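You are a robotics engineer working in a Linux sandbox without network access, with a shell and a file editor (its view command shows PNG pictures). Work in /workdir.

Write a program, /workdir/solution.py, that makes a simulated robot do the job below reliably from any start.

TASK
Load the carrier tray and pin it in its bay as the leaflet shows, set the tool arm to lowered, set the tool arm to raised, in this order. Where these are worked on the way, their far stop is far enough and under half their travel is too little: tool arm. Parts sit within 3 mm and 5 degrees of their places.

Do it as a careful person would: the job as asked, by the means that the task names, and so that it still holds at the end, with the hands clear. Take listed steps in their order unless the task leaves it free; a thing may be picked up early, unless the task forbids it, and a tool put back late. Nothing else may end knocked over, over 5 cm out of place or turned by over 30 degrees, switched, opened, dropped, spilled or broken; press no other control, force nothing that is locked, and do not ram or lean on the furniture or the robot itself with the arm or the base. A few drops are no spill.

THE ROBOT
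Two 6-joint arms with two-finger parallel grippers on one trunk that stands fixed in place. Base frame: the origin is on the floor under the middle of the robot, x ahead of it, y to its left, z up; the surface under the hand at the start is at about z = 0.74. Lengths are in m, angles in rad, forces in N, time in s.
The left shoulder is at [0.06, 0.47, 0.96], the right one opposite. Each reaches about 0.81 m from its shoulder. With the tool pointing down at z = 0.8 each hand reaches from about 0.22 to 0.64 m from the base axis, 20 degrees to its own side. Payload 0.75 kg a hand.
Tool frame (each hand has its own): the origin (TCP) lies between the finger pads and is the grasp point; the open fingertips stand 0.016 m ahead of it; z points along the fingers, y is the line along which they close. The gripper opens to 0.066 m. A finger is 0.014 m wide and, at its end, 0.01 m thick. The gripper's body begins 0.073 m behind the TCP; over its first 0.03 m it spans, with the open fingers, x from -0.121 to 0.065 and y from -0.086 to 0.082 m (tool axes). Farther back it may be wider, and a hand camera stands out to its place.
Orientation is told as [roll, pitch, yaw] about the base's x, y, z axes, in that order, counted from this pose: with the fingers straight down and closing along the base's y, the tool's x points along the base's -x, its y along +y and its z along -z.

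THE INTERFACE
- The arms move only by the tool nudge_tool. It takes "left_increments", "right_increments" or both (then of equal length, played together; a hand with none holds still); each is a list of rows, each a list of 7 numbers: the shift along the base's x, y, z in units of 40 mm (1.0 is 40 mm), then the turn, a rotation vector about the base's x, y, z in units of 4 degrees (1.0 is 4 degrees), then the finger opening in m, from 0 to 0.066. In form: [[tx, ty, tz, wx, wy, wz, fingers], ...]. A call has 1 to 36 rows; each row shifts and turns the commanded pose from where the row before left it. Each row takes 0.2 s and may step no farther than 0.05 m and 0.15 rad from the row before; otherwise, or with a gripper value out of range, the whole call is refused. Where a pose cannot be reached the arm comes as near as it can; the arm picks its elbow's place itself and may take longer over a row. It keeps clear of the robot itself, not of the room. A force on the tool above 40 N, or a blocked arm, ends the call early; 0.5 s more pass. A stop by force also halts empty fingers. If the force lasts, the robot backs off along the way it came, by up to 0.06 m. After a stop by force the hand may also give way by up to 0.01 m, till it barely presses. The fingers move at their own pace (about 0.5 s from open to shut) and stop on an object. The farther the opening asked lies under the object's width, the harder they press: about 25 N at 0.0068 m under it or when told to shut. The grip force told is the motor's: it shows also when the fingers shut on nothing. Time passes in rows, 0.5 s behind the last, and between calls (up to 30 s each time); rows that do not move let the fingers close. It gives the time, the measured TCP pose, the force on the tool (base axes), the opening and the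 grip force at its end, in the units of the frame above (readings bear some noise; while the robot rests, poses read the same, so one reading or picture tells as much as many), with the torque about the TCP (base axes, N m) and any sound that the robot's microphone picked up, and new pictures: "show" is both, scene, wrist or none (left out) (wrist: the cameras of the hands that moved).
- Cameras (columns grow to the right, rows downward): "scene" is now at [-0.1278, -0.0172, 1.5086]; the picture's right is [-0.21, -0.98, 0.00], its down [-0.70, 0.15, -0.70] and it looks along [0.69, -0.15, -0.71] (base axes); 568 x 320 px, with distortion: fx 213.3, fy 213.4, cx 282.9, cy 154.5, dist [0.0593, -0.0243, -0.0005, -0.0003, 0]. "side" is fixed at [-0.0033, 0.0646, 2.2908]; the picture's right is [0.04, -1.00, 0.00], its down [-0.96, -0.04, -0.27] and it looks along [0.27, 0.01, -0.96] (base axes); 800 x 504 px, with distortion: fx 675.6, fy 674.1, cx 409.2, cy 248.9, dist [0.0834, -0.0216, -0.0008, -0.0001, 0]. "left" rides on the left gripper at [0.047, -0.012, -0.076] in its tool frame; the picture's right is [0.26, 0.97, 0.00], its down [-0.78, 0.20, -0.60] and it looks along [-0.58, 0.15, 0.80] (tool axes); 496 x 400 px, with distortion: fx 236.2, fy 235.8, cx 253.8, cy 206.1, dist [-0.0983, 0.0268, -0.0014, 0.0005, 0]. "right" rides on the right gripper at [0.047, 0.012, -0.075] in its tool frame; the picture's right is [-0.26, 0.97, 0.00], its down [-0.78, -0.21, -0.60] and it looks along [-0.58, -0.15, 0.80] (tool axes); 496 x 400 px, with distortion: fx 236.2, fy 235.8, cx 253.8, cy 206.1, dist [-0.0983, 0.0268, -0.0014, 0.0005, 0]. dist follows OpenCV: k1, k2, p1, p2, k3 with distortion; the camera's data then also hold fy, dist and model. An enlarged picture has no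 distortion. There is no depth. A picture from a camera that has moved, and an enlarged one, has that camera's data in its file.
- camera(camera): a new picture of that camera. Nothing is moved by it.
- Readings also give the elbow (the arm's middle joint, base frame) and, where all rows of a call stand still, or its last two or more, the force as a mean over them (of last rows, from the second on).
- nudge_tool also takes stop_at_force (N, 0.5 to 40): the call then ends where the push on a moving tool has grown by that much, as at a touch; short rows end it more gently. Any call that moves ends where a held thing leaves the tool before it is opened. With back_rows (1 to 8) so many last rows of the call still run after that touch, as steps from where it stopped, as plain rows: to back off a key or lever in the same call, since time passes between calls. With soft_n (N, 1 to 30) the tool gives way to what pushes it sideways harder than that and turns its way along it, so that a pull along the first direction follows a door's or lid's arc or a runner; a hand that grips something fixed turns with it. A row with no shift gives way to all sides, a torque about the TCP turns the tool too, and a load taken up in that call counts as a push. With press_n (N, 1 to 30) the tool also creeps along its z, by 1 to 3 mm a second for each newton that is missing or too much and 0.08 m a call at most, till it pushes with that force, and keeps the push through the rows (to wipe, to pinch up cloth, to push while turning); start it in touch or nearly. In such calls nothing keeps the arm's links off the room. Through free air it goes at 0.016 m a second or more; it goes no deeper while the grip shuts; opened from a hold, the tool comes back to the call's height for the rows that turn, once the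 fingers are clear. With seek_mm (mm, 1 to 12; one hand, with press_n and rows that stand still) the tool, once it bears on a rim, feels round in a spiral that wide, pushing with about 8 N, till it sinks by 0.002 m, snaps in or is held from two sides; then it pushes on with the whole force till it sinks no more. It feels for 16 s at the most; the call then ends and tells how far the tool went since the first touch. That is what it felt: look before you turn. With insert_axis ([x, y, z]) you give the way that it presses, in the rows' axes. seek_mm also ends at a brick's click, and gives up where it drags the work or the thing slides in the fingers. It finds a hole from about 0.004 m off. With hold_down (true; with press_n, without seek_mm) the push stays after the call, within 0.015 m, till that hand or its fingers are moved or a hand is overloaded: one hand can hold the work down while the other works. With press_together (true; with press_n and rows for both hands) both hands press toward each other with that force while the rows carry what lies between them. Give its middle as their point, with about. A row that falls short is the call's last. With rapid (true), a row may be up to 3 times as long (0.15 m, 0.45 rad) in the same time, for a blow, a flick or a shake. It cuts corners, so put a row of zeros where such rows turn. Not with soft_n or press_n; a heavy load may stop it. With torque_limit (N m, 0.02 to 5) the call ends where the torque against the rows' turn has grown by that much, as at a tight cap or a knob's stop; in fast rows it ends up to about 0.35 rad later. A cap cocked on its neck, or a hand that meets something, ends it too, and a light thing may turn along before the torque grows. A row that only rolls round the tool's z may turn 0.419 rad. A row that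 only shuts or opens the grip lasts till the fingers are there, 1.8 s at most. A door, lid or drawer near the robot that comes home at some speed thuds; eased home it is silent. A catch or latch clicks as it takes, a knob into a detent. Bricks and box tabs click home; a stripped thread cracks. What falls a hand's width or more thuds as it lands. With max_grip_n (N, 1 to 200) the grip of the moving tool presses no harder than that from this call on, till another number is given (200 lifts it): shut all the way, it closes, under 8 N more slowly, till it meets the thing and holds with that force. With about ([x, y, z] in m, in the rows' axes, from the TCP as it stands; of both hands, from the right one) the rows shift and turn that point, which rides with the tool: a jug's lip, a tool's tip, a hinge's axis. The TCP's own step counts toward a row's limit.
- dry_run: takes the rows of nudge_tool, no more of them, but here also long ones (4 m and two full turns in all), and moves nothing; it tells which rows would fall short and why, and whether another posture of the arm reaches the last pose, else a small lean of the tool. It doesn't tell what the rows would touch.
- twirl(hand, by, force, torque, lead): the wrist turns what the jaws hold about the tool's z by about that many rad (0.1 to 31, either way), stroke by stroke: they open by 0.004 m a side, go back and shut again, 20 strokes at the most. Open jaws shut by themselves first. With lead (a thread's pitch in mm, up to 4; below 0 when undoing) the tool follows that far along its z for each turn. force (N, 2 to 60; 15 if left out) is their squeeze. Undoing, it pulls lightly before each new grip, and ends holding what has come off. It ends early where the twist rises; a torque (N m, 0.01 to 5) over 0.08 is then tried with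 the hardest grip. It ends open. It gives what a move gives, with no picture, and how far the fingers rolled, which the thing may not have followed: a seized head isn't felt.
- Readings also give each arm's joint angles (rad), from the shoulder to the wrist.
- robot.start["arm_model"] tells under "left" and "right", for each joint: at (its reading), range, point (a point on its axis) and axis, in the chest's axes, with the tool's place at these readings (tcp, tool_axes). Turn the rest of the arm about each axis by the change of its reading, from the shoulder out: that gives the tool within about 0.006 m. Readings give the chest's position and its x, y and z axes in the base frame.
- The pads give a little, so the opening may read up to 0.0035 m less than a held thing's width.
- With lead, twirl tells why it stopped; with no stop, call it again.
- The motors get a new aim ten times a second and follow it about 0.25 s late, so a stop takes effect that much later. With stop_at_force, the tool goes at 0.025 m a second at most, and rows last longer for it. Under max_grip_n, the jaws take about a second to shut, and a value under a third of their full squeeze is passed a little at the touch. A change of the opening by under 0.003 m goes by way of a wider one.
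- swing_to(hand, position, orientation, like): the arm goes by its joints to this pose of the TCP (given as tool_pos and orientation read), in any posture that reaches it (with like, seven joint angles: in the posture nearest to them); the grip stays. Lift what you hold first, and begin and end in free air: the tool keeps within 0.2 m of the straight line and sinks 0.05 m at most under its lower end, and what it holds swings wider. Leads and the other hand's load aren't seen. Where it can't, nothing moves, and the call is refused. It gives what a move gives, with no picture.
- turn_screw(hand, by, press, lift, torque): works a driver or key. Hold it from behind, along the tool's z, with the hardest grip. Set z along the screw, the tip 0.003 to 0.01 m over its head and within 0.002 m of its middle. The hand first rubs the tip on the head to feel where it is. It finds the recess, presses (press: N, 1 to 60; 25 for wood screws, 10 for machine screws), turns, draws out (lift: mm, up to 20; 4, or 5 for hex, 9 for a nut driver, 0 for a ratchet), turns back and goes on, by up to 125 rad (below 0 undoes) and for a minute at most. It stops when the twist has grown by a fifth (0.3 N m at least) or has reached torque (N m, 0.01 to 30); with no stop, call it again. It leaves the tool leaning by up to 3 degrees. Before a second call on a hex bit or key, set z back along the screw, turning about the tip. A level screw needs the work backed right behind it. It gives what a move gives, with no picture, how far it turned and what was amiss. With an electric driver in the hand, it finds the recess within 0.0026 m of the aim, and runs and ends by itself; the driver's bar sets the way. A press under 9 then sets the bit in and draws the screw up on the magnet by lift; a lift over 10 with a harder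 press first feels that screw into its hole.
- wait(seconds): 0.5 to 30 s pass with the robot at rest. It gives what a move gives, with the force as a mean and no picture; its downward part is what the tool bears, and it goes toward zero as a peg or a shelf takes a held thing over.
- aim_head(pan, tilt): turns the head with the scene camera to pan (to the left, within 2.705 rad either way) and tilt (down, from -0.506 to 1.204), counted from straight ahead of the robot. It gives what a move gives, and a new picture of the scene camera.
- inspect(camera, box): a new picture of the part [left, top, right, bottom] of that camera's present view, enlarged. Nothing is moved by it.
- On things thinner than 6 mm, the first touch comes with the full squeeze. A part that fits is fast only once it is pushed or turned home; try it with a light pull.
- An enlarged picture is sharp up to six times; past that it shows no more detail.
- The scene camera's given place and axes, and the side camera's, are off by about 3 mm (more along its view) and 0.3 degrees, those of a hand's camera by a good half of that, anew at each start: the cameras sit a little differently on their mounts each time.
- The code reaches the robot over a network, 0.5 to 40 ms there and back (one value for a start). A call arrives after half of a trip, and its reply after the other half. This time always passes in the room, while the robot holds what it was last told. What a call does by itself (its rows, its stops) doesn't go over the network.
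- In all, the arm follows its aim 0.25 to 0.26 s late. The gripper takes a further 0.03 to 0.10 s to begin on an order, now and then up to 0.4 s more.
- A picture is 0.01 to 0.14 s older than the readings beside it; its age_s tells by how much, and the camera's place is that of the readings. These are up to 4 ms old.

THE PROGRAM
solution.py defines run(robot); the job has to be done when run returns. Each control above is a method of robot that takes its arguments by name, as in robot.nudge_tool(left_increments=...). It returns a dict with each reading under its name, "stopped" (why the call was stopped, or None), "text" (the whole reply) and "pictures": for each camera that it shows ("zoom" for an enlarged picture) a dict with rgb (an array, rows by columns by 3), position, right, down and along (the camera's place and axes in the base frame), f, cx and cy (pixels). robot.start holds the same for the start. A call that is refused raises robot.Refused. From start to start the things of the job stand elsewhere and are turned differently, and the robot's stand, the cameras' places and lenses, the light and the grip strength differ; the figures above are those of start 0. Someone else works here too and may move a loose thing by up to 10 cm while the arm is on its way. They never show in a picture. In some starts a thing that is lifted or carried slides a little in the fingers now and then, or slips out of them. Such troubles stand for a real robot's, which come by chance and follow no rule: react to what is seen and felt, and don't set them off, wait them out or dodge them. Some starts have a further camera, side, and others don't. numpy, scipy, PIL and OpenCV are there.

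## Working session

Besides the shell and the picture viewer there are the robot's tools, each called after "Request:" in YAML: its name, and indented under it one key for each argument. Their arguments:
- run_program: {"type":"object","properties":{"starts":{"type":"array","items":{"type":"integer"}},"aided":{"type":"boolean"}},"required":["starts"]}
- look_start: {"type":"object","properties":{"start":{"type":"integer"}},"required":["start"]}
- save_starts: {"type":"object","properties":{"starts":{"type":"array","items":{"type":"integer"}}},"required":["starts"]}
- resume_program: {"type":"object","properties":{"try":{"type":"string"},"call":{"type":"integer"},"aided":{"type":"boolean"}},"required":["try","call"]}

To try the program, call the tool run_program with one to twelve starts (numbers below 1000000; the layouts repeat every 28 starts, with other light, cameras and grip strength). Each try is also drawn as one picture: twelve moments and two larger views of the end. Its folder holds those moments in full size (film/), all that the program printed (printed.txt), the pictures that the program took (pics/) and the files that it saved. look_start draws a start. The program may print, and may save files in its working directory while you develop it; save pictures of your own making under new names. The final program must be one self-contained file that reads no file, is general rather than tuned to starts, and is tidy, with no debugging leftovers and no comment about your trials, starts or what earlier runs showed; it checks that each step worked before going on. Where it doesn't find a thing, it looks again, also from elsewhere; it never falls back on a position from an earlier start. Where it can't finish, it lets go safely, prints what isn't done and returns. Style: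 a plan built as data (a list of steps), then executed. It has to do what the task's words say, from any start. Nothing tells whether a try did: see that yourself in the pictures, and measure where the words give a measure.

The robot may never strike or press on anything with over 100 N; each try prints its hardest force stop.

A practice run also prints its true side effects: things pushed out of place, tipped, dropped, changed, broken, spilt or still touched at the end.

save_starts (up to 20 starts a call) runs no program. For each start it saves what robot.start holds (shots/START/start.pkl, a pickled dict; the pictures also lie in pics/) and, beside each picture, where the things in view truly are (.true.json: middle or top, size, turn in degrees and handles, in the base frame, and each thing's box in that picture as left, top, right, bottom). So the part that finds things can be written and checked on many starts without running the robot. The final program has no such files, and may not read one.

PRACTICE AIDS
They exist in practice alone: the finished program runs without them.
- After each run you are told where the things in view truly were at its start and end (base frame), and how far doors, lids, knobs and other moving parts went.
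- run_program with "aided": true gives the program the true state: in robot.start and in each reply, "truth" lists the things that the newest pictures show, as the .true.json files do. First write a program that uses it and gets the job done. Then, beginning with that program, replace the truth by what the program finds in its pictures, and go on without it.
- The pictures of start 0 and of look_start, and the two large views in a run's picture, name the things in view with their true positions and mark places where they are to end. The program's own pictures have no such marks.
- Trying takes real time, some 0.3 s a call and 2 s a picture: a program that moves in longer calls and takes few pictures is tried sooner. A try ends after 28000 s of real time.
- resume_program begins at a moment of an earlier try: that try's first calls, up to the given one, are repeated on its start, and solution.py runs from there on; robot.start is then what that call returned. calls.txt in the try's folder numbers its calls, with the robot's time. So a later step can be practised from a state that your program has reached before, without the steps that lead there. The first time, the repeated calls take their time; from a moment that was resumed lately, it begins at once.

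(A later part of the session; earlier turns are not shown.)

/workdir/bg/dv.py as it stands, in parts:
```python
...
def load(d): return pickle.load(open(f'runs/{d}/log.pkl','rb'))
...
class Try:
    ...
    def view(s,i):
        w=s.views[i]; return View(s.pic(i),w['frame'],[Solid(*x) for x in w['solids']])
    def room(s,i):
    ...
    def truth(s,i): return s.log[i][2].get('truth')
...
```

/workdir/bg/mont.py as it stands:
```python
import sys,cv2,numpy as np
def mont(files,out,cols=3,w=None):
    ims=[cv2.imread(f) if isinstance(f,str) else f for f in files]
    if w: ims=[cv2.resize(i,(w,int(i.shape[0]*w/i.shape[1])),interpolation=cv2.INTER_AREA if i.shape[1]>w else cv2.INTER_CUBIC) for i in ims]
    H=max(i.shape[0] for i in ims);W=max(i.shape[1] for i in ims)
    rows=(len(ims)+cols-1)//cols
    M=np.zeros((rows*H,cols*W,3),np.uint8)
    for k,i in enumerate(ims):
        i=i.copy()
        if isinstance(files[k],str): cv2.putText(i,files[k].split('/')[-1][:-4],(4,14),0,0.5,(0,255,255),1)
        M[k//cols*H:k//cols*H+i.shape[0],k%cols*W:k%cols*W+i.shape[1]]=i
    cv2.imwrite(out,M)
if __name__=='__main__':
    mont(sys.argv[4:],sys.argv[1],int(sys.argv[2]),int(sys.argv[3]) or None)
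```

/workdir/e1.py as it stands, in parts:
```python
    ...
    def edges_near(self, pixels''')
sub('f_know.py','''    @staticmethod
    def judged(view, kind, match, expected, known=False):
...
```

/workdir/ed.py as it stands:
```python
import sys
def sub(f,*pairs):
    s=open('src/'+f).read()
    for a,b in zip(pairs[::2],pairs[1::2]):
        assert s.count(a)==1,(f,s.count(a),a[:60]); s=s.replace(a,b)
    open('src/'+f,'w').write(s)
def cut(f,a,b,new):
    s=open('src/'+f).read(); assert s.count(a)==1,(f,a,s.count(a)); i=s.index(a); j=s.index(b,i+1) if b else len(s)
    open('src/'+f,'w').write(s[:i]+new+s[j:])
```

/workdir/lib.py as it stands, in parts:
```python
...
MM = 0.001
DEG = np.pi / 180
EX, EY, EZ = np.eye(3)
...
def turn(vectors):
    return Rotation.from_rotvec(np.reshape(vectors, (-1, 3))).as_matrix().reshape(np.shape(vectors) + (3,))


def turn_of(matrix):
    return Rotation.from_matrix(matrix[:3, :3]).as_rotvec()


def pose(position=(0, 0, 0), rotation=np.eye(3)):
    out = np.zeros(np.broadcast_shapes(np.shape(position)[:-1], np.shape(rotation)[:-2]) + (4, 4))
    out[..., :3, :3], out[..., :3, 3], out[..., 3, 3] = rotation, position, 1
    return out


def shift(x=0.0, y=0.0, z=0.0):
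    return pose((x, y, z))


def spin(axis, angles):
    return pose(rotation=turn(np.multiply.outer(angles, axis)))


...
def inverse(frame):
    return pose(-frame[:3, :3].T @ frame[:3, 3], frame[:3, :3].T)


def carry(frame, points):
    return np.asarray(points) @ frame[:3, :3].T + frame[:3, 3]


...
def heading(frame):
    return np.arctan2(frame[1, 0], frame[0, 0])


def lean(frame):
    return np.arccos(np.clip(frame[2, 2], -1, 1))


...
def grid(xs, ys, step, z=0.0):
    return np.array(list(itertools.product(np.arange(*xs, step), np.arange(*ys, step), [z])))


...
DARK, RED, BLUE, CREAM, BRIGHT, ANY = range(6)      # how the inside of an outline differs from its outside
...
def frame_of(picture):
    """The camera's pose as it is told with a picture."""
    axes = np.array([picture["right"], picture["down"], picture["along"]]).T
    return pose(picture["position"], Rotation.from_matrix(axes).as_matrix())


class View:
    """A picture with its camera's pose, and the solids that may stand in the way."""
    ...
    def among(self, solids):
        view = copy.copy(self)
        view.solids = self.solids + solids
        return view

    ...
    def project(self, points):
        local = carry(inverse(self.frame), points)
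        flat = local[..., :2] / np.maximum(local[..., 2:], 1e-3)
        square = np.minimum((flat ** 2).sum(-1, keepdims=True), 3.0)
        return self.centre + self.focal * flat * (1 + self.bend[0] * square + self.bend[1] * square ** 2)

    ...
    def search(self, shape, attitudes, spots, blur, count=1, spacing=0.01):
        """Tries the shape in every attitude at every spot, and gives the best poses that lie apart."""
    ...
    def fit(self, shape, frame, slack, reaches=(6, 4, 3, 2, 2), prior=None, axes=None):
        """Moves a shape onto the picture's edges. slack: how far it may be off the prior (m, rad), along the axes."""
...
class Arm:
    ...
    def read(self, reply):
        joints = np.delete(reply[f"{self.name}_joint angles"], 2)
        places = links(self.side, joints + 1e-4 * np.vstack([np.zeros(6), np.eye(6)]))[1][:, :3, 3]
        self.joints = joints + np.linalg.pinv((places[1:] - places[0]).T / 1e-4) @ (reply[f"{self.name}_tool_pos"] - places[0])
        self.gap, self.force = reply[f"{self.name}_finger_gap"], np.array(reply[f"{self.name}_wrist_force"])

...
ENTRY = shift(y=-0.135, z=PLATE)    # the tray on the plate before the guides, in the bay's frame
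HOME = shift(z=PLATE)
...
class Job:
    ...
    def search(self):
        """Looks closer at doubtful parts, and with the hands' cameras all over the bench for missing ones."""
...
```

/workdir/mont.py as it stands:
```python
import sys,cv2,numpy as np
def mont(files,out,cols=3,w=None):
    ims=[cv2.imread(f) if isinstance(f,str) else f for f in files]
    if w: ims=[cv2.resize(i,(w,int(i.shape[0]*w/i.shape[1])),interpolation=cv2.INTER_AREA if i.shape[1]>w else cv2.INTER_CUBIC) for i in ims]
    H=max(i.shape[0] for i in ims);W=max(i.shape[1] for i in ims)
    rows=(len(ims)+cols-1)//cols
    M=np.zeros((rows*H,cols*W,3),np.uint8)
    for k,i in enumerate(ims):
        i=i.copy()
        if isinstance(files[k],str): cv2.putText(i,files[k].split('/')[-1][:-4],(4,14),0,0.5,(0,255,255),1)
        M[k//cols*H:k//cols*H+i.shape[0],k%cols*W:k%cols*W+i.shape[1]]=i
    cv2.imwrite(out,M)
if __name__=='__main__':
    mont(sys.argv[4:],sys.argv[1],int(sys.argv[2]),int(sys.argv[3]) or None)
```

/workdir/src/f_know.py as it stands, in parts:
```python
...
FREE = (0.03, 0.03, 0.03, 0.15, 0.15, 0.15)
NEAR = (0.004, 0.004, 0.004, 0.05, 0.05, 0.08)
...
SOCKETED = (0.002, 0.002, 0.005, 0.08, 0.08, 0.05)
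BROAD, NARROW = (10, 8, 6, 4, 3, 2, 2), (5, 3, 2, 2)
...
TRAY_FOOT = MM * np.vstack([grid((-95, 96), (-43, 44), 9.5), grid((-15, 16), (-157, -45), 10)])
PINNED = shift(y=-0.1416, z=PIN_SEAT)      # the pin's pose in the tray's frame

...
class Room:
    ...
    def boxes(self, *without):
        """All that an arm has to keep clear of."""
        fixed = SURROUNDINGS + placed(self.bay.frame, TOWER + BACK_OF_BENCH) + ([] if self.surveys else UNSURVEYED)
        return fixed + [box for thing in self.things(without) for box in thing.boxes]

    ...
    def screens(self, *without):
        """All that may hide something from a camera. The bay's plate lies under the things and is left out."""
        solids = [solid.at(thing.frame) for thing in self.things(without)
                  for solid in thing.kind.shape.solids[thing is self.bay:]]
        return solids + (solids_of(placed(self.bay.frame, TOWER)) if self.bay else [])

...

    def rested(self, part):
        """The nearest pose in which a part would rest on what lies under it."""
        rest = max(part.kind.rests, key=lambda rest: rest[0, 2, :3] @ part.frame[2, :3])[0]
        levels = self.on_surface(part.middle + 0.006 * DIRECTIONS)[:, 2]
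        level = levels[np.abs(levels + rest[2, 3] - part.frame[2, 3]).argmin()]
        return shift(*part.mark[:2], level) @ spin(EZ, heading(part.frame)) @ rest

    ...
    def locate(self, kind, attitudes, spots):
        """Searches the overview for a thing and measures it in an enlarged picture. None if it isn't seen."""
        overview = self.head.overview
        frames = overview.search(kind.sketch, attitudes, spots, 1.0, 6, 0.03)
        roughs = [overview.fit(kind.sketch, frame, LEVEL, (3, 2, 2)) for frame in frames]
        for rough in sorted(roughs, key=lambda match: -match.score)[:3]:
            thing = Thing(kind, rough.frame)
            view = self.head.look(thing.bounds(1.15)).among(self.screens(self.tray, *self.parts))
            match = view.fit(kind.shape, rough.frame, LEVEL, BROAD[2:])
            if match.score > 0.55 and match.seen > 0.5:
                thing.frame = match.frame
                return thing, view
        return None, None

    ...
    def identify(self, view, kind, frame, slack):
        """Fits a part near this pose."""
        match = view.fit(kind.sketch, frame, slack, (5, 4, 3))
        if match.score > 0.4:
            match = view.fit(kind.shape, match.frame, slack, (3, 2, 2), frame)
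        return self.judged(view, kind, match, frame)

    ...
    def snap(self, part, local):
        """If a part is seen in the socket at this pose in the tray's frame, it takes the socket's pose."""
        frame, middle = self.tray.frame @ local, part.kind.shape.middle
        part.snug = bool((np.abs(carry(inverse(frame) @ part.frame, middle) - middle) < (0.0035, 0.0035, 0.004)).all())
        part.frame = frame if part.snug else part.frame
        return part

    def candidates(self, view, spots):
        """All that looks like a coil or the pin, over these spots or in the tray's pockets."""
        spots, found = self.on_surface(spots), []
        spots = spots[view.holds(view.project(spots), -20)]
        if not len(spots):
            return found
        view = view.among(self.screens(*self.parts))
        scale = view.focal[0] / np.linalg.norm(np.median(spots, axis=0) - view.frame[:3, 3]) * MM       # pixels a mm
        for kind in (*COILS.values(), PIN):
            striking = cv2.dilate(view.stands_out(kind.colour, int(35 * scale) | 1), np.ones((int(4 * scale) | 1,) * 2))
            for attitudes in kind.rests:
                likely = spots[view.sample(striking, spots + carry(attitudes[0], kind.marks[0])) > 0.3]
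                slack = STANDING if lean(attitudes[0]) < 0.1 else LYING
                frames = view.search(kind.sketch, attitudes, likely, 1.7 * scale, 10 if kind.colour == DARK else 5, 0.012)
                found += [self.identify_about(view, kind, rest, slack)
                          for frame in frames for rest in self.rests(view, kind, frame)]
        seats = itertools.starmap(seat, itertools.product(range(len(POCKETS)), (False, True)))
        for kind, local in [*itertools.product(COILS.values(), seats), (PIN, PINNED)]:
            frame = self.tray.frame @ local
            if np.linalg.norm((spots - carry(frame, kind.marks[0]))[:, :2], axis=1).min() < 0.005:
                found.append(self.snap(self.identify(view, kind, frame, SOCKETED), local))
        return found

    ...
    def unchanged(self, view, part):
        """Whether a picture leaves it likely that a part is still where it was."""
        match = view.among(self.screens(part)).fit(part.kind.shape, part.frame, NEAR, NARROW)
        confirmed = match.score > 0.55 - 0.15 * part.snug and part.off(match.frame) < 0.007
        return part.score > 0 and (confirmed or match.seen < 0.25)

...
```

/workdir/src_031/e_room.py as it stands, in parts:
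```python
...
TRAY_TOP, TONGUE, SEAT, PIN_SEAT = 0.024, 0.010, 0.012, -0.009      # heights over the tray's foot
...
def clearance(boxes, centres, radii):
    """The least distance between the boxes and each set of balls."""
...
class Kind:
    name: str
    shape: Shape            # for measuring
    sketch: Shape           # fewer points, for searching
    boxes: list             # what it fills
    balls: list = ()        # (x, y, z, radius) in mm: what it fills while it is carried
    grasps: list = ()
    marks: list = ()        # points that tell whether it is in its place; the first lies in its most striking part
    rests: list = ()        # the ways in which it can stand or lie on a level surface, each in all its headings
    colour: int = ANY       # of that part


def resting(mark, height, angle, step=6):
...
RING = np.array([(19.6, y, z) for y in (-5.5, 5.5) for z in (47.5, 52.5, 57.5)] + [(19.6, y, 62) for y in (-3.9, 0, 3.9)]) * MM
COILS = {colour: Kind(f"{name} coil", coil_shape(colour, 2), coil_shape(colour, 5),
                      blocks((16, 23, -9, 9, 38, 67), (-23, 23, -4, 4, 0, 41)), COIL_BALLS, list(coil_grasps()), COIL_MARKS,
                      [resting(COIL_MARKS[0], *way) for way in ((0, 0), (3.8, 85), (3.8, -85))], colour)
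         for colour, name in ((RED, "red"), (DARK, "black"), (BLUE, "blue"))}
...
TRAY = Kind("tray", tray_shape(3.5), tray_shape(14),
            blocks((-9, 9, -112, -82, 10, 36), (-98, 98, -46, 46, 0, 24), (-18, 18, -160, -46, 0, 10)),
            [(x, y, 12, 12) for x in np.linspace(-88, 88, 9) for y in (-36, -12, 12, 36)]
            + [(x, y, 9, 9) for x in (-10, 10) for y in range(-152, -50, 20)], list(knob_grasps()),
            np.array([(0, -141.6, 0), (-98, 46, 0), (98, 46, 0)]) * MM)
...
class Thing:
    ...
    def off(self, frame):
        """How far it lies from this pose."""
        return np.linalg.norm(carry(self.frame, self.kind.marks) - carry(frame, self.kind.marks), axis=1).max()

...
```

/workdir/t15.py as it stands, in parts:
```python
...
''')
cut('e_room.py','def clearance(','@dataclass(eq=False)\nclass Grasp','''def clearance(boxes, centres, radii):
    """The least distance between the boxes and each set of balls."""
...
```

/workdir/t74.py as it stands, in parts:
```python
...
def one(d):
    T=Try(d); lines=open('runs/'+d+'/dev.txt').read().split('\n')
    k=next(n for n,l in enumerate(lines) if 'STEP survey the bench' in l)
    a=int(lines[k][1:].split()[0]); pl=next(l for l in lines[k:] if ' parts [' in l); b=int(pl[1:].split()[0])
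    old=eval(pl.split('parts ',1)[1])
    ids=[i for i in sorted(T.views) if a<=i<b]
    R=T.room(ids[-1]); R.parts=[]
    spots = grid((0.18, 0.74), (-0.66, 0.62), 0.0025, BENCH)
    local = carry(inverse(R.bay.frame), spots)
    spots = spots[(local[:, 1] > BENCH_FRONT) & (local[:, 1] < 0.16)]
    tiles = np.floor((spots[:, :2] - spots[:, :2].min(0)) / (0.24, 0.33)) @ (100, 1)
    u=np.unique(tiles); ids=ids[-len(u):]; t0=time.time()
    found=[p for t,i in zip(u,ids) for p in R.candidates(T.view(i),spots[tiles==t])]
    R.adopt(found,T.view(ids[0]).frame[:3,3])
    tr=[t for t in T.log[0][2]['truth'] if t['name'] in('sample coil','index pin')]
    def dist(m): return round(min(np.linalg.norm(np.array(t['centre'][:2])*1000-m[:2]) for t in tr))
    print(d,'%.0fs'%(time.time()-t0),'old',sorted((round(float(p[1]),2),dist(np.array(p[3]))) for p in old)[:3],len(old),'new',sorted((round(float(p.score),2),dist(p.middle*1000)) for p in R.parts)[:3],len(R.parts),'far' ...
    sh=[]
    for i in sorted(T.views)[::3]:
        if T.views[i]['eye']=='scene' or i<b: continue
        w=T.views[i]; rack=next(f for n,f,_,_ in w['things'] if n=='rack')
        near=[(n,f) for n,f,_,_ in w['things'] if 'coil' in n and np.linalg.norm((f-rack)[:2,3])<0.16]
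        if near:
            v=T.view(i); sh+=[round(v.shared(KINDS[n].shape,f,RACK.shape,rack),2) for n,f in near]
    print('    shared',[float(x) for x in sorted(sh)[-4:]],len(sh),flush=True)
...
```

View /workdir/pics/m.png

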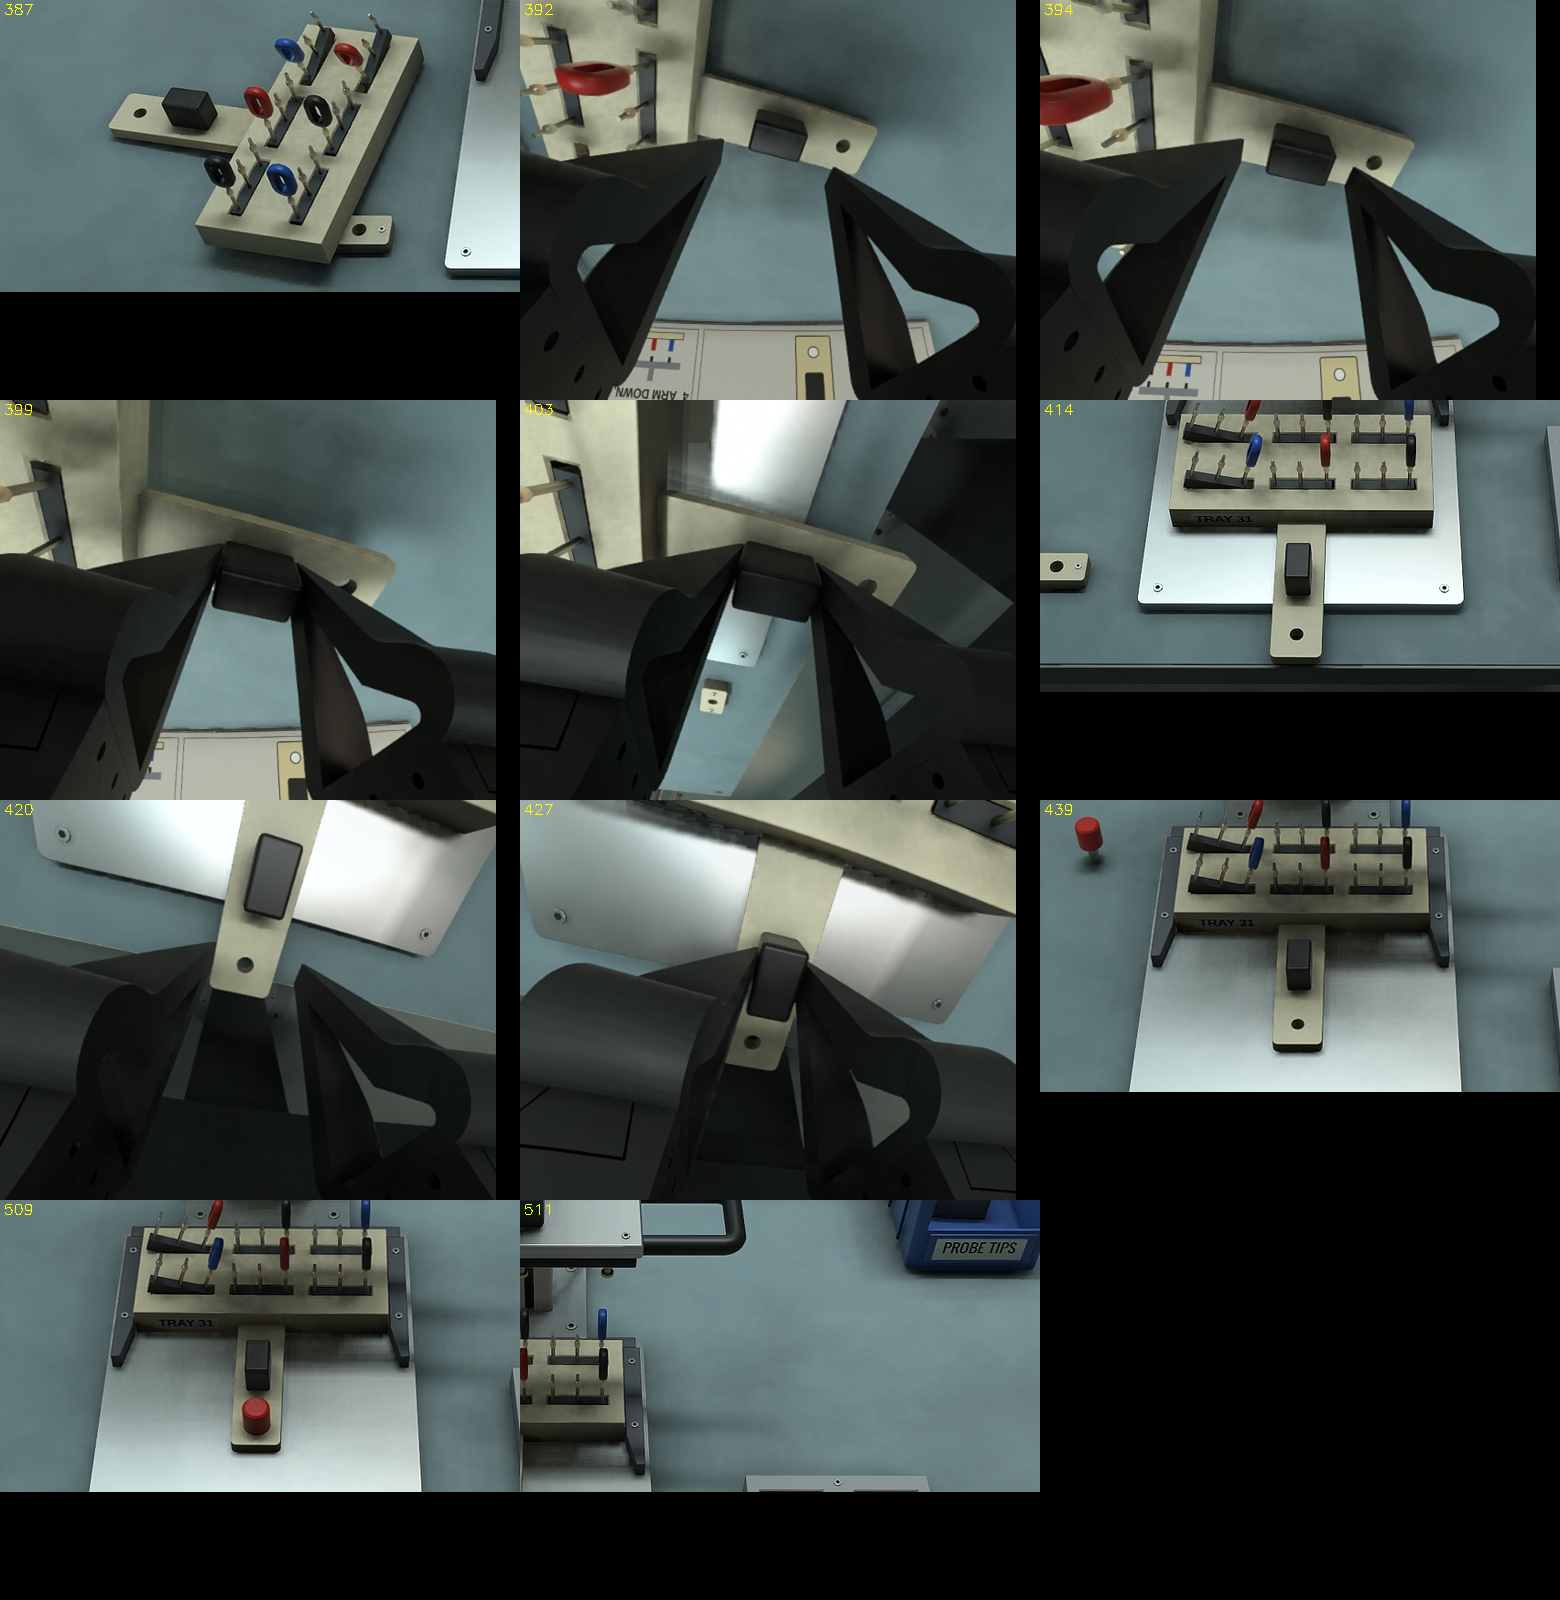

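```bash
cd /workdir && cp -r src src_032 && cat > e2.py <<'E'
from ed import *
sub('e_room.py','''    colour: int = ANY       # of that part
''','''    colour: int = ANY       # of that part
    perches: list = ()      # the ways in which it can hang on its socket's rim, from its pose in the socket
''')
sub('e_room.py','''COILS = {colour:''','''PERCHES = [shift(x=end * (23 - slid) * MM) @ spin(EY, end * angle * DEG) @ shift(x=-end * 23 * MM)
           for end in (1, -1) for slid, angle in ((2, 12), (7, 16))]
COILS = {colour:''')
sub('e_room.py','''(3.8, -85))], colour)''','''(3.8, -85))], colour, PERCHES)''')
sub('f_know.py','''PINNED = shift''','''TIPPED = 7 * DEG                            # beyond which a part doesn't sit in its socket
PINNED = shift''')
sub('f_know.py','''    def rested(self, part):
        """The nearest pose in which a part would rest on what lies under it."""
''','''    def perched(self, part):
        """Whether a part hangs on the rim of one of the tray's pockets, with one end in it."""
        ends = carry(part.frame, part.kind.marks[1:]) + 0.005 * EZ
        sunk = clearance(self.tray.boxes[1:2], ends, 0) < MM
        return sunk and TIPPED < lean(inverse(self.tray.frame) @ part.frame) < 30 * DEG

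    def rested(self, part):
        """The nearest pose in which a part would rest on what lies under it."""
        if self.perched(part):
            return part.frame
''')
sub('f_know.py','''        part.snug = bool((np.abs(carry(inverse(frame) @ part.frame, middle) - middle) < (0.0035, 0.0035, 0.004)).all())
        part.frame = frame if part.snug else part.frame
        return part
''','''        near = (np.abs(carry(inverse(frame) @ part.frame, middle) - middle) < (0.0035, 0.0035, 0.004)).all()
        part.snug = bool(near) and not self.perched(part)
        part.frame = frame if part.snug else part.frame
        return part

    def in_socket(self, view, kind, local):
        """Fits a part into the socket at this pose in the tray's frame, or onto its rim if that is clearly better."""
        frame = self.tray.frame @ local
        part = self.identify(view, kind, frame, SOCKETED)
        rivals = [self.identify(view, kind, frame @ perch, SOCKETED) for perch in kind.perches if part.score < 0.7]
        rivals = [rival for rival in rivals if rival.score > max(0.55, part.score + 0.08)]
        return self.snap(max([part] + rivals, key=lambda rival: rival.score), local)
''')
sub('f_know.py','''found.append(self.snap(self.identify(view, kind, frame, SOCKETED), local))''','''found.append(self.in_socket(view, kind, local))''')
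sub('f_know.py','''        match = view.among(self.screens(part)).fit(part.kind.shape, part.frame, NEAR, NARROW)
''','''        view = view.among(self.screens(part))
        if part.snug and self.perched(self.in_socket(view, part.kind, inverse(self.tray.frame) @ part.frame)):
            return False
        match = view.fit(part.kind.shape, part.frame, NEAR, NARROW)
''')
E
python3 e2.py && ./mk.sh && cat devwrap.py dev.sh && cat runs/032_start244/pics/415_zoom.json | head -c 700; cat > t75.py <<'E'
from dv import *
import json,glob
def pic(d,i):
    f=glob.glob(f'runs/{d}/pics/{i:03d}_*.png')[0]; j=json.load(open(f[:-3]+'json')); j['rgb']=cv2.imread(f)[...,::-1]; return j
T=Try('031_start210'); R=T.room(max(T.views))
for ids,F in (((387,388,389,390),pose((0.42,0.25,0.745),turn(EZ*160*DEG))),((414,415,416,417,418),R.bay.frame@ENTRY),((439,440,441,442),R.bay.frame@HOME),((509,510,511,512),R.bay.frame@HOME)):
    p=pic('032_start244',ids[0]); v=View(p,frame_of(p))
    sp=F[:3,3]+grid((-.06,.06),(-.06,.06),.003)
    fr=v.search(TRAY.sketch,spin(EZ,heading(F)+np.arange(-30,31,3)*DEG),sp,2.5,3)
    m=max((v.fit(TRAY.shape,f,FREE,BROAD) for f in fr),key=lambda m:m.score); print('tray',m.score,m.frame[:3,3],lean(m.frame)/DEG)
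    R.tray.frame=m.frame; R.parts=[Thing(k,m.frame@l,snug=True) for k,l in R.order]
    for i in ids:
        p=pic('032_start244',i); v=View(p,frame_of(p))
        for n,(part,(k,l)) in enumerate(zip(R.parts,R.order)):
            vv=v.among(R.screens(part)); mm=vv.fit(k.shape,part.frame,NEAR,NARROW)
            if mm.seen<0.4: continue
            q=R.in_socket(vv,k,l); L=inverse(part.frame)@q.frame
            print(' ',i,n,'seen %.2f'%mm.seen,'seated %.2f'%R.identify(vv,k,part.frame,SOCKETED).score,'best %.2f'%q.score,q.snug,R.perched(q),L[:3,3]*1e3,turn_of(L)/DEG,R.unchanged(v,part))
E
timeout 200 python3 t75.py
```

```text
# ======== DEV
import pickle as _pk, time as _tm, traceback as _tb
np.set_printoptions(precision=1,suppress=True,linewidth=200)
_LOG=[]; _T0=_tm.time(); _OUT=open('dev.txt','w')
def say(*a):
    print(f'[{len(_LOG)} {_tm.time()-_T0:.0f}s]',*a,file=_OUT,flush=True)
def _pack(r):
    r=dict(r); r.pop('text',None)
    r['pictures']={k:{**p,'rgb':cv2.imencode('.png',p['rgb'])[1].tobytes()} for k,p in (r.get('pictures') or {}).items()}
    return r
def _full(robot):
    st=dict(robot.start); st['pictures']=dict(st.get('pictures') or {})
    for n in ('left','right'):
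        if n not in st['pictures']: st['pictures'][n]=robot.camera(camera=n)['pictures'][n]
    return st
class _Proxy:
    def __init__(s,robot): s.r=robot; s.start=_full(robot); s.Refused=robot.Refused; s.f=open('log.pk','wb'); s.put('start',{},s.start)
    def put(s,name,k,r): _LOG.append(name); _pk.dump((name,k,_pack(r) if isinstance(r,dict) else r),s.f); s.f.flush()
    def __getattr__(s,name):
        def call(**k):
            try: r=getattr(s.r,name)(**k)
            except s.Refused as e: s.put(name,k,str(e)); raise
            s.put(name,k,r)
            if r.get('stopped'): say('STOPPED',r['stopped'])
            t=r.get('text','')
            for w in ('thud','click','crack','sound','heard'):
                if w in t: say('SOUND',[l for l in t.split('\n') if w in l][:1]); break
            return r
        return call
exec(_HOOKS)
_run=run
def run(robot):
    try: _run(_Proxy(robot))
    except _Stop: pass
    except Exception: say(_tb.format_exc()); print(_tb.format_exc()[-600:])
    say('END'); print('calls',len(_LOG),'real',round(_tm.time()-_T0),'cpu',round(_tm.process_time()))
#!/bin/bash
# dev.sh WATCH_SECONDS [STOP_AT]
./mk.sh
(echo "WATCH=$1; STOP_AT='$2'"; cat watchdog.py lib.py; python3 -c "print('_HOOKS='+repr(open('hooks.py').read()))"; cat devwrap.py) > solution.py
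python3 -m py_compile solution.py && echo built
{"position": [-0.1316, 0.0001, 1.4999], "right": [0.0015, -1.0, 0.0], "down": [-0.7841, -0.0012, -0.6206], "along": [0.6206, 0.0009, -0.7841], "f": 1350.0, "cx": 526.9, "cy": 320.7, "age_s": 0.032}tray 0.8422537720276759 [0.42 0.27 0.75] 3.904548689810161
  387 0 seen 0.83 seated 0.49 best 0.81 False True [-9.24  1.58  9.39] [ 0.35 18.36 -0.15] False
  387 1 seen 0.83 seated 0.75 best 0.75 True False [0. 0. 0.] [0. 0. 0.] True
  387 2 seen 0.58 seated 0.75 best 0.75 True False [0. 0. 0.] [0. 0. 0.] True
  387 3 seen 0.76 seated 0.73 best 0.73 False True [-7.79 -0.95  4.13] [ 0.48 15.88  1.28] False
  387 4 seen 0.82 seated 0.76 best 0.76 True False [0. 0. 0.] [0. 0. 0.] True
  387 5 seen 0.83 seated 0.77 best 0.77 True False [0. 0. 0.] [0. 0. 0.] True
  388 0 seen 0.83 seated 0.53 best 0.83 False True [-9.2   1.62  9.58] [ 0.25 18.4  -0.28] False
  388 3 seen 0.81 seated 0.60 best 0.78 False True [-6.58 -0.06  5.66] [ 0.34 16.03  1.1 ] False
  389 0 seen 0.83 seated 0.50 best 0.76 False True [-8.83  1.72  9.8 ] [ 0.34 18.45 -0.37] False
  389 1 seen 0.83 seated 0.78 best 0.78 True False [0. 0. 0.] [0. 0. 0.] True
  389 2 seen 0.83 seated 0.78 best 0.78 True False [0. 0. 0.] [0. 0. 0.] True
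  389 3 seen 0.76 seated 0.50 best 0.79 False True [-6.2  -0.02  5.84] [ 0.26 15.88  0.8 ] False
  389 4 seen 0.82 seated 0.76 best 0.76 True False [0. 0. 0.] [0. 0. 0.] True
  389 5 seen 0.83 seated 0.77 best 0.77 True False [0. 0. 0.] [0. 0. 0.] True
tray 0.803576217919971 [0.43 0.05 0.75] 0.39888411655119893
  414 0 seen 0.75 seated 0.63 best 0.87 False True [-11.22  -0.32   7.06] [ 0.08 18.05 -0.2 ] False
  414 1 seen 0.71 seated 0.78 best 0.78 True False [0. 0. 0.] [0. 0. 0.] True
  414 2 seen 0.74 seated 0.79 best 0.79 True False [0. 0. 0.] [0. 0. 0.] True
  414 3 seen 0.81 seated -0.02 best 0.86 False True [-6.23  0.39  5.45] [ 0.05 16.03 -0.11] False
  414 4 seen 0.57 seated 0.86 best 0.86 True False [0. 0. 0.] [0. 0. 0.] True
  414 5 seen 0.84 seated 0.78 best 0.78 True False [0. 0. 0.] [0. 0. 0.] True
  415 0 seen 0.68 seated 0.62 best 0.82 False True [-11.16  -0.65   7.65] [-0.01 18.13 -0.25] False
  415 1 seen 0.71 seated 0.85 best 0.85 True False [0. 0. 0.] [0. 0. 0.] True
  415 2 seen 0.43 seated 0.00 best 0.00 True False [0. 0. 0.] [0. 0. 0.] True
  416 0 seen 0.81 seated 0.64 best 0.85 False True [-11.17  -0.45   7.26] [ 0.05 17.87 -0.91] False
  416 1 seen 0.82 seated 0.80 best 0.80 True False [0. 0. 0.] [0. 0. 0.] True
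  416 2 seen 0.82 seated 0.80 best 0.80 True False [0. 0. 0.] [0. 0. 0.] True
  416 3 seen 0.80 seated 0.00 best 0.85 False True [-6.31  0.75  5.26] [ 0.93 15.79 -0.21] False
  416 4 seen 0.73 seated 0.79 best 0.79 True False [0. 0. 0.] [0. 0. 0.] True
  416 5 seen 0.79 seated 0.86 best 0.86 True False [0. 0. 0.] [0. 0. 0.] True
  417 1 seen 0.60 seated 0.83 best 0.83 True False [0. 0. 0.] [0. 0. 0.] True
  417 2 seen 0.63 seated 0.81 best 0.81 True False [0. 0. 0.] [0. 0. 0.] True
  417 4 seen 0.60 seated 0.87 best 0.87 True False [0. 0. 0.] [0. 0. 0.] True
  417 5 seen 0.73 seated 0.88 best 0.88 True False [0. 0. 0.] [0. 0. 0.] True
tray 0.8087839707645711 [0.56 0.05 0.75] 0.0970775735383158
  439 0 seen 0.74 seated 0.64 best 0.86 False True [-10.5    0.29   6.64] [ 1.15 17.44 -1.76] False
  439 1 seen 0.56 seated 0.85 best 0.85 True False [0. 0. 0.] [0. 0. 0.] True
  439 2 seen 0.57 seated 0.90 best 0.90 True False [0. 0. 0.] [0. 0. 0.] True
  439 3 seen 0.72 seated -0.03 best 0.88 False True [-5.65  0.95  5.32] [ 0.38 15.53 -1.04] False
  439 4 seen 0.57 seated 0.86 best 0.86 True False [0. 0. 0.] [0. 0. 0.] True
  439 5 seen 0.85 seated 0.89 best 0.89 True False [0. 0. 0.] [0. 0. 0.] True
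  440 0 seen 0.74 seated 0.66 best 0.88 False True [-10.51   0.2    6.71] [ 0.52 17.57 -1.62] False
  440 1 seen 0.60 seated 0.83 best 0.83 True False [0. 0. 0.] [0. 0. 0.] True
  440 2 seen 0.52 seated 0.00 best 0.00 True False [0. 0. 0.] [0. 0. 0.] True
  440 3 seen 0.75 seated -0.04 best 0.89 False True [-5.6   0.91  5.4 ] [ 0.64 15.42 -1.07] False
  440 4 seen 0.58 seated 0.85 best 0.85 True False [0. 0. 0.] [0. 0. 0.] True
  440 5 seen 0.51 seated 0.00 best 0.00 True False [0. 0. 0.] [0. 0. 0.] True
  441 2 seen 0.57 seated 0.92 best 0.92 True False [0. 0. 0.] [0. 0. 0.] True
  441 5 seen 0.85 seated 0.89 best 0.89 True False [0. 0. 0.] [0. 0. 0.] True
  442 0 seen 0.74 seated 0.78 best 0.78 False True [-10.53   0.57   6.16] [ 0.51 17.55 -2.06] False
  442 1 seen 0.65 seated 0.88 best 0.88 True False [0. 0. 0.] [0. 0. 0.] True
  442 2 seen 0.57 seated 0.91 best 0.91 True False [0. 0. 0.] [0. 0. 0.] True
  442 3 seen 0.52 seated -0.02 best 0.89 False True [-5.67  1.12  5.14] [ 0.8  15.46 -1.1 ] False
  442 4 seen 0.55 seated 0.86 best 0.86 True False [0. 0. 0.] [0. 0. 0.] True
  442 5 seen 0.54 seated 0.91 best 0.91 True False [0. 0. 0.] [0. 0. 0.] True
tray 0.8144729014000722 [0.56 0.05 0.75] 0.04737921768031144
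  509 0 seen 0.72 seated 0.64 best 0.86 False True [-10.43   0.27   6.52] [ 0.86 17.39 -1.75] False
  509 1 seen 0.63 seated 0.87 best 0.87 True False [0. 0. 0.] [0. 0. 0.] True
  509 2 seen 0.58 seated 0.88 best 0.88 True False [0. 0. 0.] [0. 0. 0.] True
  509 3 seen 0.76 seated 0.00 best 0.89 False True [-5.58  1.03  5.18] [ 0.65 15.44 -1.28] False
  509 4 seen 0.57 seated 0.85 best 0.85 True False [0. 0. 0.] [0. 0. 0.] True
  509 5 seen 0.85 seated 0.88 best 0.88 True False [0. 0. 0.] [0. 0. 0.] True
  510 0 seen 0.75 seated 0.64 best 0.89 False True [-10.49   0.28   6.65] [ 0.88 17.55 -1.66] False
  510 1 seen 0.53 seated 0.80 best 0.80 True False [0. 0. 0.] [0. 0. 0.] True
  510 2 seen 0.52 seated -0.01 best -0.01 True False [0. 0. 0.] [0. 0. 0.] True
  510 3 seen 0.74 seated 0.00 best 0.89 False True [-5.55  0.88  5.39] [ 0.44 15.48 -0.82] False
  510 4 seen 0.58 seated 0.88 best 0.88 True False [0. 0. 0.] [0. 0. 0.] True
  510 5 seen 0.51 seated 0.00 best 0.00 True False [0. 0. 0.] [0. 0. 0.] True
  511 2 seen 0.68 seated 0.88 best 0.88 True False [0. 0. 0.] [0. 0. 0.] True
  511 5 seen 0.85 seated 0.88 best 0.88 True False [0. 0. 0.] [0. 0. 0.] True
  512 3 seen 0.47 seated 0.00 best 0.00 True False [0. 0. 0.] [0. 0. 0.] True
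  512 4 seen 0.47 seated 0.00 best 0.00 True False [0. 0. 0.] [0. 0. 0.] True
  512 5 seen 0.48 seated -0.00 best -0.00 True False [0. 0. 0.] [0. 0. 0.] True
```

```bash
cd /workdir && cat > e3.py <<'E'
from ed import *
sub('e_room.py','''           for end in (1, -1) for slid, angle in ((2, 12), (7, 16))]
''','''           for end in (1, -1) for slid, angle in ((2, 12), (7, 16))]
PERCHES += [shift(z=TRAY_TOP - SEAT) @ spin(EZ, angle * DEG) for angle in (-8, 8)]
''')
sub('f_know.py','''        if part.snug and self.perched(self.in_socket(view, part.kind, inverse(self.tray.frame) @ part.frame)):
            return False
''','''        rival = self.in_socket(view, part.kind, inverse(self.tray.frame) @ part.frame) if part.snug else part
        if rival.score > 0.55 and rival.off(part.frame) > 0.007:
            return False
''')
E
python3 e3.py && ./mk.sh && cat > t76.py <<'E'
from dv import *
import sys
def one(d):
    T=Try(d); lines=open('runs/'+d+'/dev.txt').read().split('\n'); out=[]
    for k,l in enumerate(lines):
        if ' parts [' in l and ' tray [' in lines[k-1] and l.count("s', [")>=6:
            a=int(lines[k-1][1:].split()[0]); b=int(l[1:].split()[0]); res=[]
            ids=[i for i in sorted(T.views) if a<=i<b]
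            if not ids: continue
            R=T.room(ids[-1]); w=T.views[ids[-1]]
            R.parts=[Thing(kd,R.tray.frame@lo,snug=True) for kd,lo in R.order]
            for part,(kd,lo) in zip(R.parts,R.order):
                vs=[T.view(i) for i in ids]
                v=max(vs,key=lambda v:np.minimum(v.project(part.mark),v.size-v.project(part.mark)).min())
                vv=v.among(R.screens(part)); m=vv.fit(kd.shape,part.frame,NEAR,NARROW); q=R.in_socket(vv,kd,lo)
                res.append((round(m.score,2),round(m.seen,2),round(float(q.score),2),q.snug,R.unchanged(v,part)))
            out.append((b,round((inverse(R.bay.frame)@R.tray.frame)[1,3],2),min(res),[r for r in res if not(r[3] and r[4])]))
    print(d,*[f'{b} y{y} {m[:3]} {bad or ""}' for b,y,m,bad in out],sep=' | ',flush=True)
for d in sys.argv[1:]:
    try: one(d)
    except Exception as e: print(d,'ERR',repr(e))
E
export OMP_NUM_THREADS=1 OPENBLAS_NUM_THREADS=1
(timeout 100 python3 t76.py $(ls runs | grep -E "^0(31|29|26)") > o1.txt 2>&1 &) ; timeout 100 python3 t76.py $(ls runs | grep -E "^0(30|28|27)") > o2.txt 2>&1; sleep 3; cat o1.txt o2.txt | cut -c1-250
```

```text
026_start67 | 313 y-0.13 (0.76, 0.81, 0.76)  | 341 y-0.0 (0.81, 0.59, 0.82)  | 398 y-0.0 (0.81, 0.61, 0.74) 
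026_start75 | 307 y-0.13 (0.75, 0.81, 0.77)  | 333 y-0.0 (0.81, 0.82, 0.82)  | 385 y-0.0 (0.82, 0.81, 0.85) 
026_start76 | 301 y-0.14 (0.81, 0.71, 0.78)  | 325 y-0.0 (0.78, 0.8, 0.78)  | 383 y-0.0 (0.8, 0.82, 0.8) 
026_start77 | 310 y-0.14 (0.73, 0.84, 0.74)  | 338 y-0.13 (0.77, 0.82, 0.77)  | 365 y-0.0 (0.83, 0.83, 0.84)  | 402 y-0.0 (0.82, 0.79, 0.82)  | 432 y-0.0 (0.83, 0.79, 0.82) 
026_start78 | 388 y-0.14 (0.8, 0.8, 0.8)  | 413 y-0.0 (0.81, 0.81, 0.81)  | 480 y-0.0 (0.81, 0.82, 0.81) 
026_start80 | 346 y-0.13 (0.67, 0.84, 0.7)  | 354 y-0.13 (0.67, 0.85, 0.68)  | 362 y-0.13 (0.67, 0.83, 0.69) 
026_start81 | 351 y-0.13 (0.82, 0.72, 0.77)  | 377 y-0.0 (0.79, 0.78, 0.79)  | 428 y-0.0 (0.79, 0.79, 0.8) 
026_start82 | 318 y-0.14 (0.78, 0.82, 0.78)  | 343 y-0.0 (0.79, 0.82, 0.8)  | 377 y-0.0 (0.84, 0.77, 0.84)  | 403 y-0.0 (0.84, 0.77, 0.81) 
029_start147 | 342 y-0.13 (0.72, 0.83, 0.75)  | 368 y-0.0 (0.8, 0.76, 0.8)  | 422 y-0.0 (0.78, 0.84, 0.78) 
029_start148 | 339 y-0.14 (0.75, 0.84, 0.75)  | 366 y-0.0 (0.82, 0.67, 0.79)  | 408 y-0.0 (0.8, 0.78, 0.78)  | 470 y-0.0 (0.79, 0.81, 0.82) 
027_start108 | 384 y-0.13 (0.77, 0.82, 0.77)  | 410 y-0.0 (0.8, 0.82, 0.79)  | 459 y-0.0 (0.84, 0.79, 0.86) 
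027_start58 | 378 y-0.13 (0.79, 0.82, 0.8)  | 403 y-0.0 (0.82, 0.77, 0.8)  | 462 y-0.0 (0.83, 0.56, 0.82) 
027_start59 | 335 y-0.14 (0.74, 0.83, 0.73)  | 362 y-0.0 (0.76, 0.85, 0.75)  | 416 y-0.0 (0.76, 0.84, 0.76) 
027_start63 | 351 y-0.14 (0.81, 0.84, 0.81)  | 378 y-0.0 (0.81, 0.76, 0.84)  | 427 y-0.0 (0.79, 0.82, 0.78) 
027_start66 | 315 y-0.14 (0.81, 0.84, 0.81)  | 341 y-0.0 (0.79, 0.82, 0.79)  | 396 y-0.0 (0.8, 0.83, 0.79) 
027_start70 | 336 y-0.13 (0.81, 0.82, 0.82)  | 363 y-0.0 (0.79, 0.79, 0.79)  | 415 y-0.0 (0.79, 0.79, 0.79) 
027_start74 | 375 y-0.17 (0.69, 0.84, 0.67)  | 400 y-0.13 (0.78, 0.8, 0.77)  | 427 y-0.0 (0.84, 0.77, 0.86)  | 479 y-0.0 (0.79, 0.82, 0.81) 
027_start83
028_start111 | 320 y-0.13 (0.81, 0.82, 0.8)  | 345 y-0.0 (0.83, 0.68, 0.8)  | 397 y-0.0 (0.82, 0.79, 0.82)  | 418 y-0.0 (0.82, 0.85, 0.83) 
028_start112 | 313 y-0.13 (0.76, 0.83, 0.77)  | 341 y-0.0 (0.76, 0.85, 0.75)  | 394 y-0.0 (0.78, 0.82, 0.84) 
028_start113 | 342 y-0.13 (0.77, 0.82, 0.77)  | 368 y-0.0 (0.78, 0.57, 0.77)  | 418 y-0.0 (0.75, 0.83, 0.76) 
```

```bash
cd /workdir && python3 - <<'E'
from ed import *
sub('f_know.py','match.score > 0.55 - 0.15 * part.snug and','match.score > 0.55 and')
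E
./dev.sh 1500
```

```text
built
```

Request:
resume_program:
  try: "032_start244"
  call: 342
  aided: true

```text
start 244: the program ran to its end; ended at 1422 s after 172 calls; force stops 0; side effects: none; picture: runs/033_start244/film.png
truly, at the start (base frame, m): carrier tray middle [0.438, 0.342, 0.758], turned 162.0 degrees; sample coil middle [0.344, -0.123, 0.773], turned 161.0 degrees; sample coil middle [0.494, -0.11, 0.773], turned -10.0 degrees; sample coil middle [0.281, -0.121, 0.773], turned -106.0 degrees; sample coil middle [0.511, -0.006, 0.783], turned 119.0 degrees; sample coil middle [0.414, 0.022, 0.783], turned 10.0 degrees; sample coil middle [0.49, 0.091, 0.783], turned -27.0 degrees; index pin middle [0.599, 0.225, 0.76], turned 150.0 degrees; tool arm middle [0.555, 0.029, 0.981], slid to 0.0 (shut 0.0, open 0.08); fourth feeler middle [0.533, 0.091, 0.913], slid to -0.0 (shut 0.0, open 0.007); fifth feeler middle [0.533, 0.03, 0.913], slid to -0.0 (shut 0.0, open 0.007)
truly, at the end (base frame, m): carrier tray middle [0.498, 0.049, 0.768], turned -90.0 degrees; sample coil middle [0.577, 0.111, 0.795], turned -90.0 degrees; sample coil middle [0.577, 0.05, 0.795], turned -90.0 degrees; sample coil middle [0.577, -0.011, 0.795], turned -90.0 degrees; sample coil middle [0.533, 0.11, 0.795], turned -90.0 degrees; sample coil middle [0.533, 0.048, 0.795], turned -90.0 degrees; sample coil middle [0.533, -0.011, 0.795], turned -90.0 degrees; index pin middle [0.413, 0.049, 0.761], turned -152.0 degrees; tool arm middle [0.555, 0.029, 0.981], slid to -0.0 (shut 0.0, open 0.08)
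truly, parts that move: tool arm slides from 0 (shut) to 80 (open) mm: 0 at the start, 0 to 80 on the way, -0 at the end; fourth feeler slides from 0 (shut) to 7 (open) mm: -0 at the start, -0 to 3.2 on the way, -0 at the end; fifth feeler slides from 0 (shut) to 7 (open) mm: -0 at the start, -0 to 3.2 on the way, -0 at the end; first feeler slides from 0 (shut) to 7 (open) mm: -0 at the start, -0 to 3.2 on the way, -0 at the end; second feeler slides from 0 (shut) to 7 (open) mm: -0 at the start, -0 to 3.2 on the way, -0 at the end; sixth feeler slides from 0 (shut) to 7 (open) mm: -0 at the start, -0 to 3.2 on the way, -0 at the end; third feeler slides from 0 (shut) to 7 (open) mm: -0 at the start, -0 to -0 on the way, -0 at the end
calls 171 real 912 cpu 145
```

```bash
cd /workdir && grep -E "STEP|TROUBLE|hop|parts|ROOM|SOUND|measure" runs/033_start244/dev.txt | cut -c1-330; cat runs/033_start244/printed.txt
```

```text
[1 354s] STEP move the arms out of the camera's way 6
[3 355s] STEP find the bay 2
[6 361s] STEP read the leaflet 2
[8 364s] STEP calibrate the left arm 4
[29 419s] STEP calibrate the right arm 4
[50 475s] STEP survey the bench 6
[62 571s]   parts [('pin', np.float64(0.92), '', [603, 226, 762], 1), ('bla', np.float64(0.78), 's', [407, 249, 791], 4), ('bla', np.float64(0.77), 's', [358, 306, 793], 4), ('red', np.float64(0.77), 's', [467, 236, 788], 4), ('blu', np.float64(0.77), 's', [348, 263, 795], 4), ('red', np.float64(0.76), 's', [417, 292, 790], 4), 
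[63 575s] STEP bring the tray to the bay 6
[63 576s]   hop tray left final 0.0 from [417.2 268.2 748.2|5.4 2.5 167.4] to [422.1 49.3 750.0|0.0 0.0 -90.0] lean 0 w 0.0295 gc 0.0
[81 637s] STEP check the load 6
[88 652s]   parts [('pin', np.float64(0.92), '', [603, 226, 762], 1), ('bla', np.float64(0.78), 's', [444, 40, 792], 0), ('bla', np.float64(0.77), 's', [400, -20, 792], 0), ('red', np.float64(0.77), 's', [445, 101, 792], 0), ('blu', np.float64(0.77), 's', [444, -21, 792], 0), ('red', np.float64(0.76), 's', [400, 40, 792], 0), ('
[89 655s] STEP slide the tray home 6
[109 711s] STEP survey the bench 6
[115 729s]   parts [('pin', np.float64(0.92), '', [603, 226, 762], 1), ('bla', np.float64(0.78), 's', [577, 40, 792], 0), ('bla', np.float64(0.77), 's', [533, -21, 792], 0), ('red', np.float64(0.77), 's', [578, 101, 792], 0), ('blu', np.float64(0.77), 's', [577, -21, 792], 0), ('red', np.float64(0.76), 's', [533, 40, 792], 0), (
[116 731s] STEP pin the tray 6
[116 733s]   hop pin left final 1.9 from [602.9 225.8 736.3|0.2 -0.7 1.1] to [413.8 48.2 741.0|0.0 0.0 60.0] lean 30 w 0.02 gc 0.2
[118 743s]   parts [('bla', np.float64(0.78), 's', [577, 40, 792], 0), ('bla', np.float64(0.77), 's', [533, -21, 792], 0), ('red', np.float64(0.77), 's', [578, 101, 792], 0), ('blu', np.float64(0.77), 's', [577, -21, 792], 0), ('red', np.float64(0.76), 's', [533, 40, 792], 0), ('blu', np.float64(0.76), 's', [533, 101, 792], 0), 
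[120 749s]     measure pin 0.82 1.0 moved [-1.8 2.4 2.4|0.0 -0.1 0.3]
[139 830s]     measure pin 0.73 0.64 moved [2.2 -1.0 -1.8|-0.0 -0.4 0.0]
[139 830s] STEP lower the tool arm 4
[151 862s] SOUND ['heard: thud']
[154 870s] STEP raise the tool arm 4
[159 882s] STEP withdraw and check 2
[169 908s]   parts [('bla', np.float64(0.78), 's', [577, 40, 792], 0), ('bla', np.float64(0.77), 's', [533, -20, 792], 0), ('red', np.float64(0.77), 's', [577, 101, 792], 0), ('blu', np.float64(0.77), 's', [577, -21, 792], 0), ('red', np.float64(0.76), 's', [533, 40, 792], 0), ('blu', np.float64(0.76), 's', [533, 101, 792], 0), 
calls 171 real 912 cpu 145
```

```bash
cd /workdir && rm -f pics/m.png && python3 - <<'E'
from dv import *
T=Try('033_start244')
for i in (0,52,53):
    print(i,[(np.round(t['centre'],3).tolist(),round(t.get('yaw',0))) for t in (T.truth(i) or []) if t['name']=='sample coil'])
cv2.imwrite('pics/m.png',cv2.resize(T.pic(52)['rgb'][...,::-1],None,fx=1.6,fy=1.6,interpolation=cv2.INTER_CUBIC))
E
```

```text
0 [([0.476, 0.234, 0.79], 167), ([0.417, 0.248, 0.794], 167), ([0.358, 0.261, 0.797], 167), ([0.485, 0.278, 0.788], 167), ([0.425, 0.291, 0.792], 168), ([0.367, 0.304, 0.795], 167)]
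52 [([0.476, 0.234, 0.79], 167), ([0.417, 0.248, 0.794], 167), ([0.358, 0.261, 0.797], 167), ([0.485, 0.278, 0.788], 167), ([0.425, 0.291, 0.792], 168), ([0.367, 0.304, 0.795], 167)]
53 [([0.476, 0.234, 0.79], 167), ([0.417, 0.248, 0.794], 167), ([0.358, 0.261, 0.797], 167), ([0.485, 0.278, 0.788], 167), ([0.425, 0.291, 0.792], 168), ([0.367, 0.304, 0.795], 167)]
```

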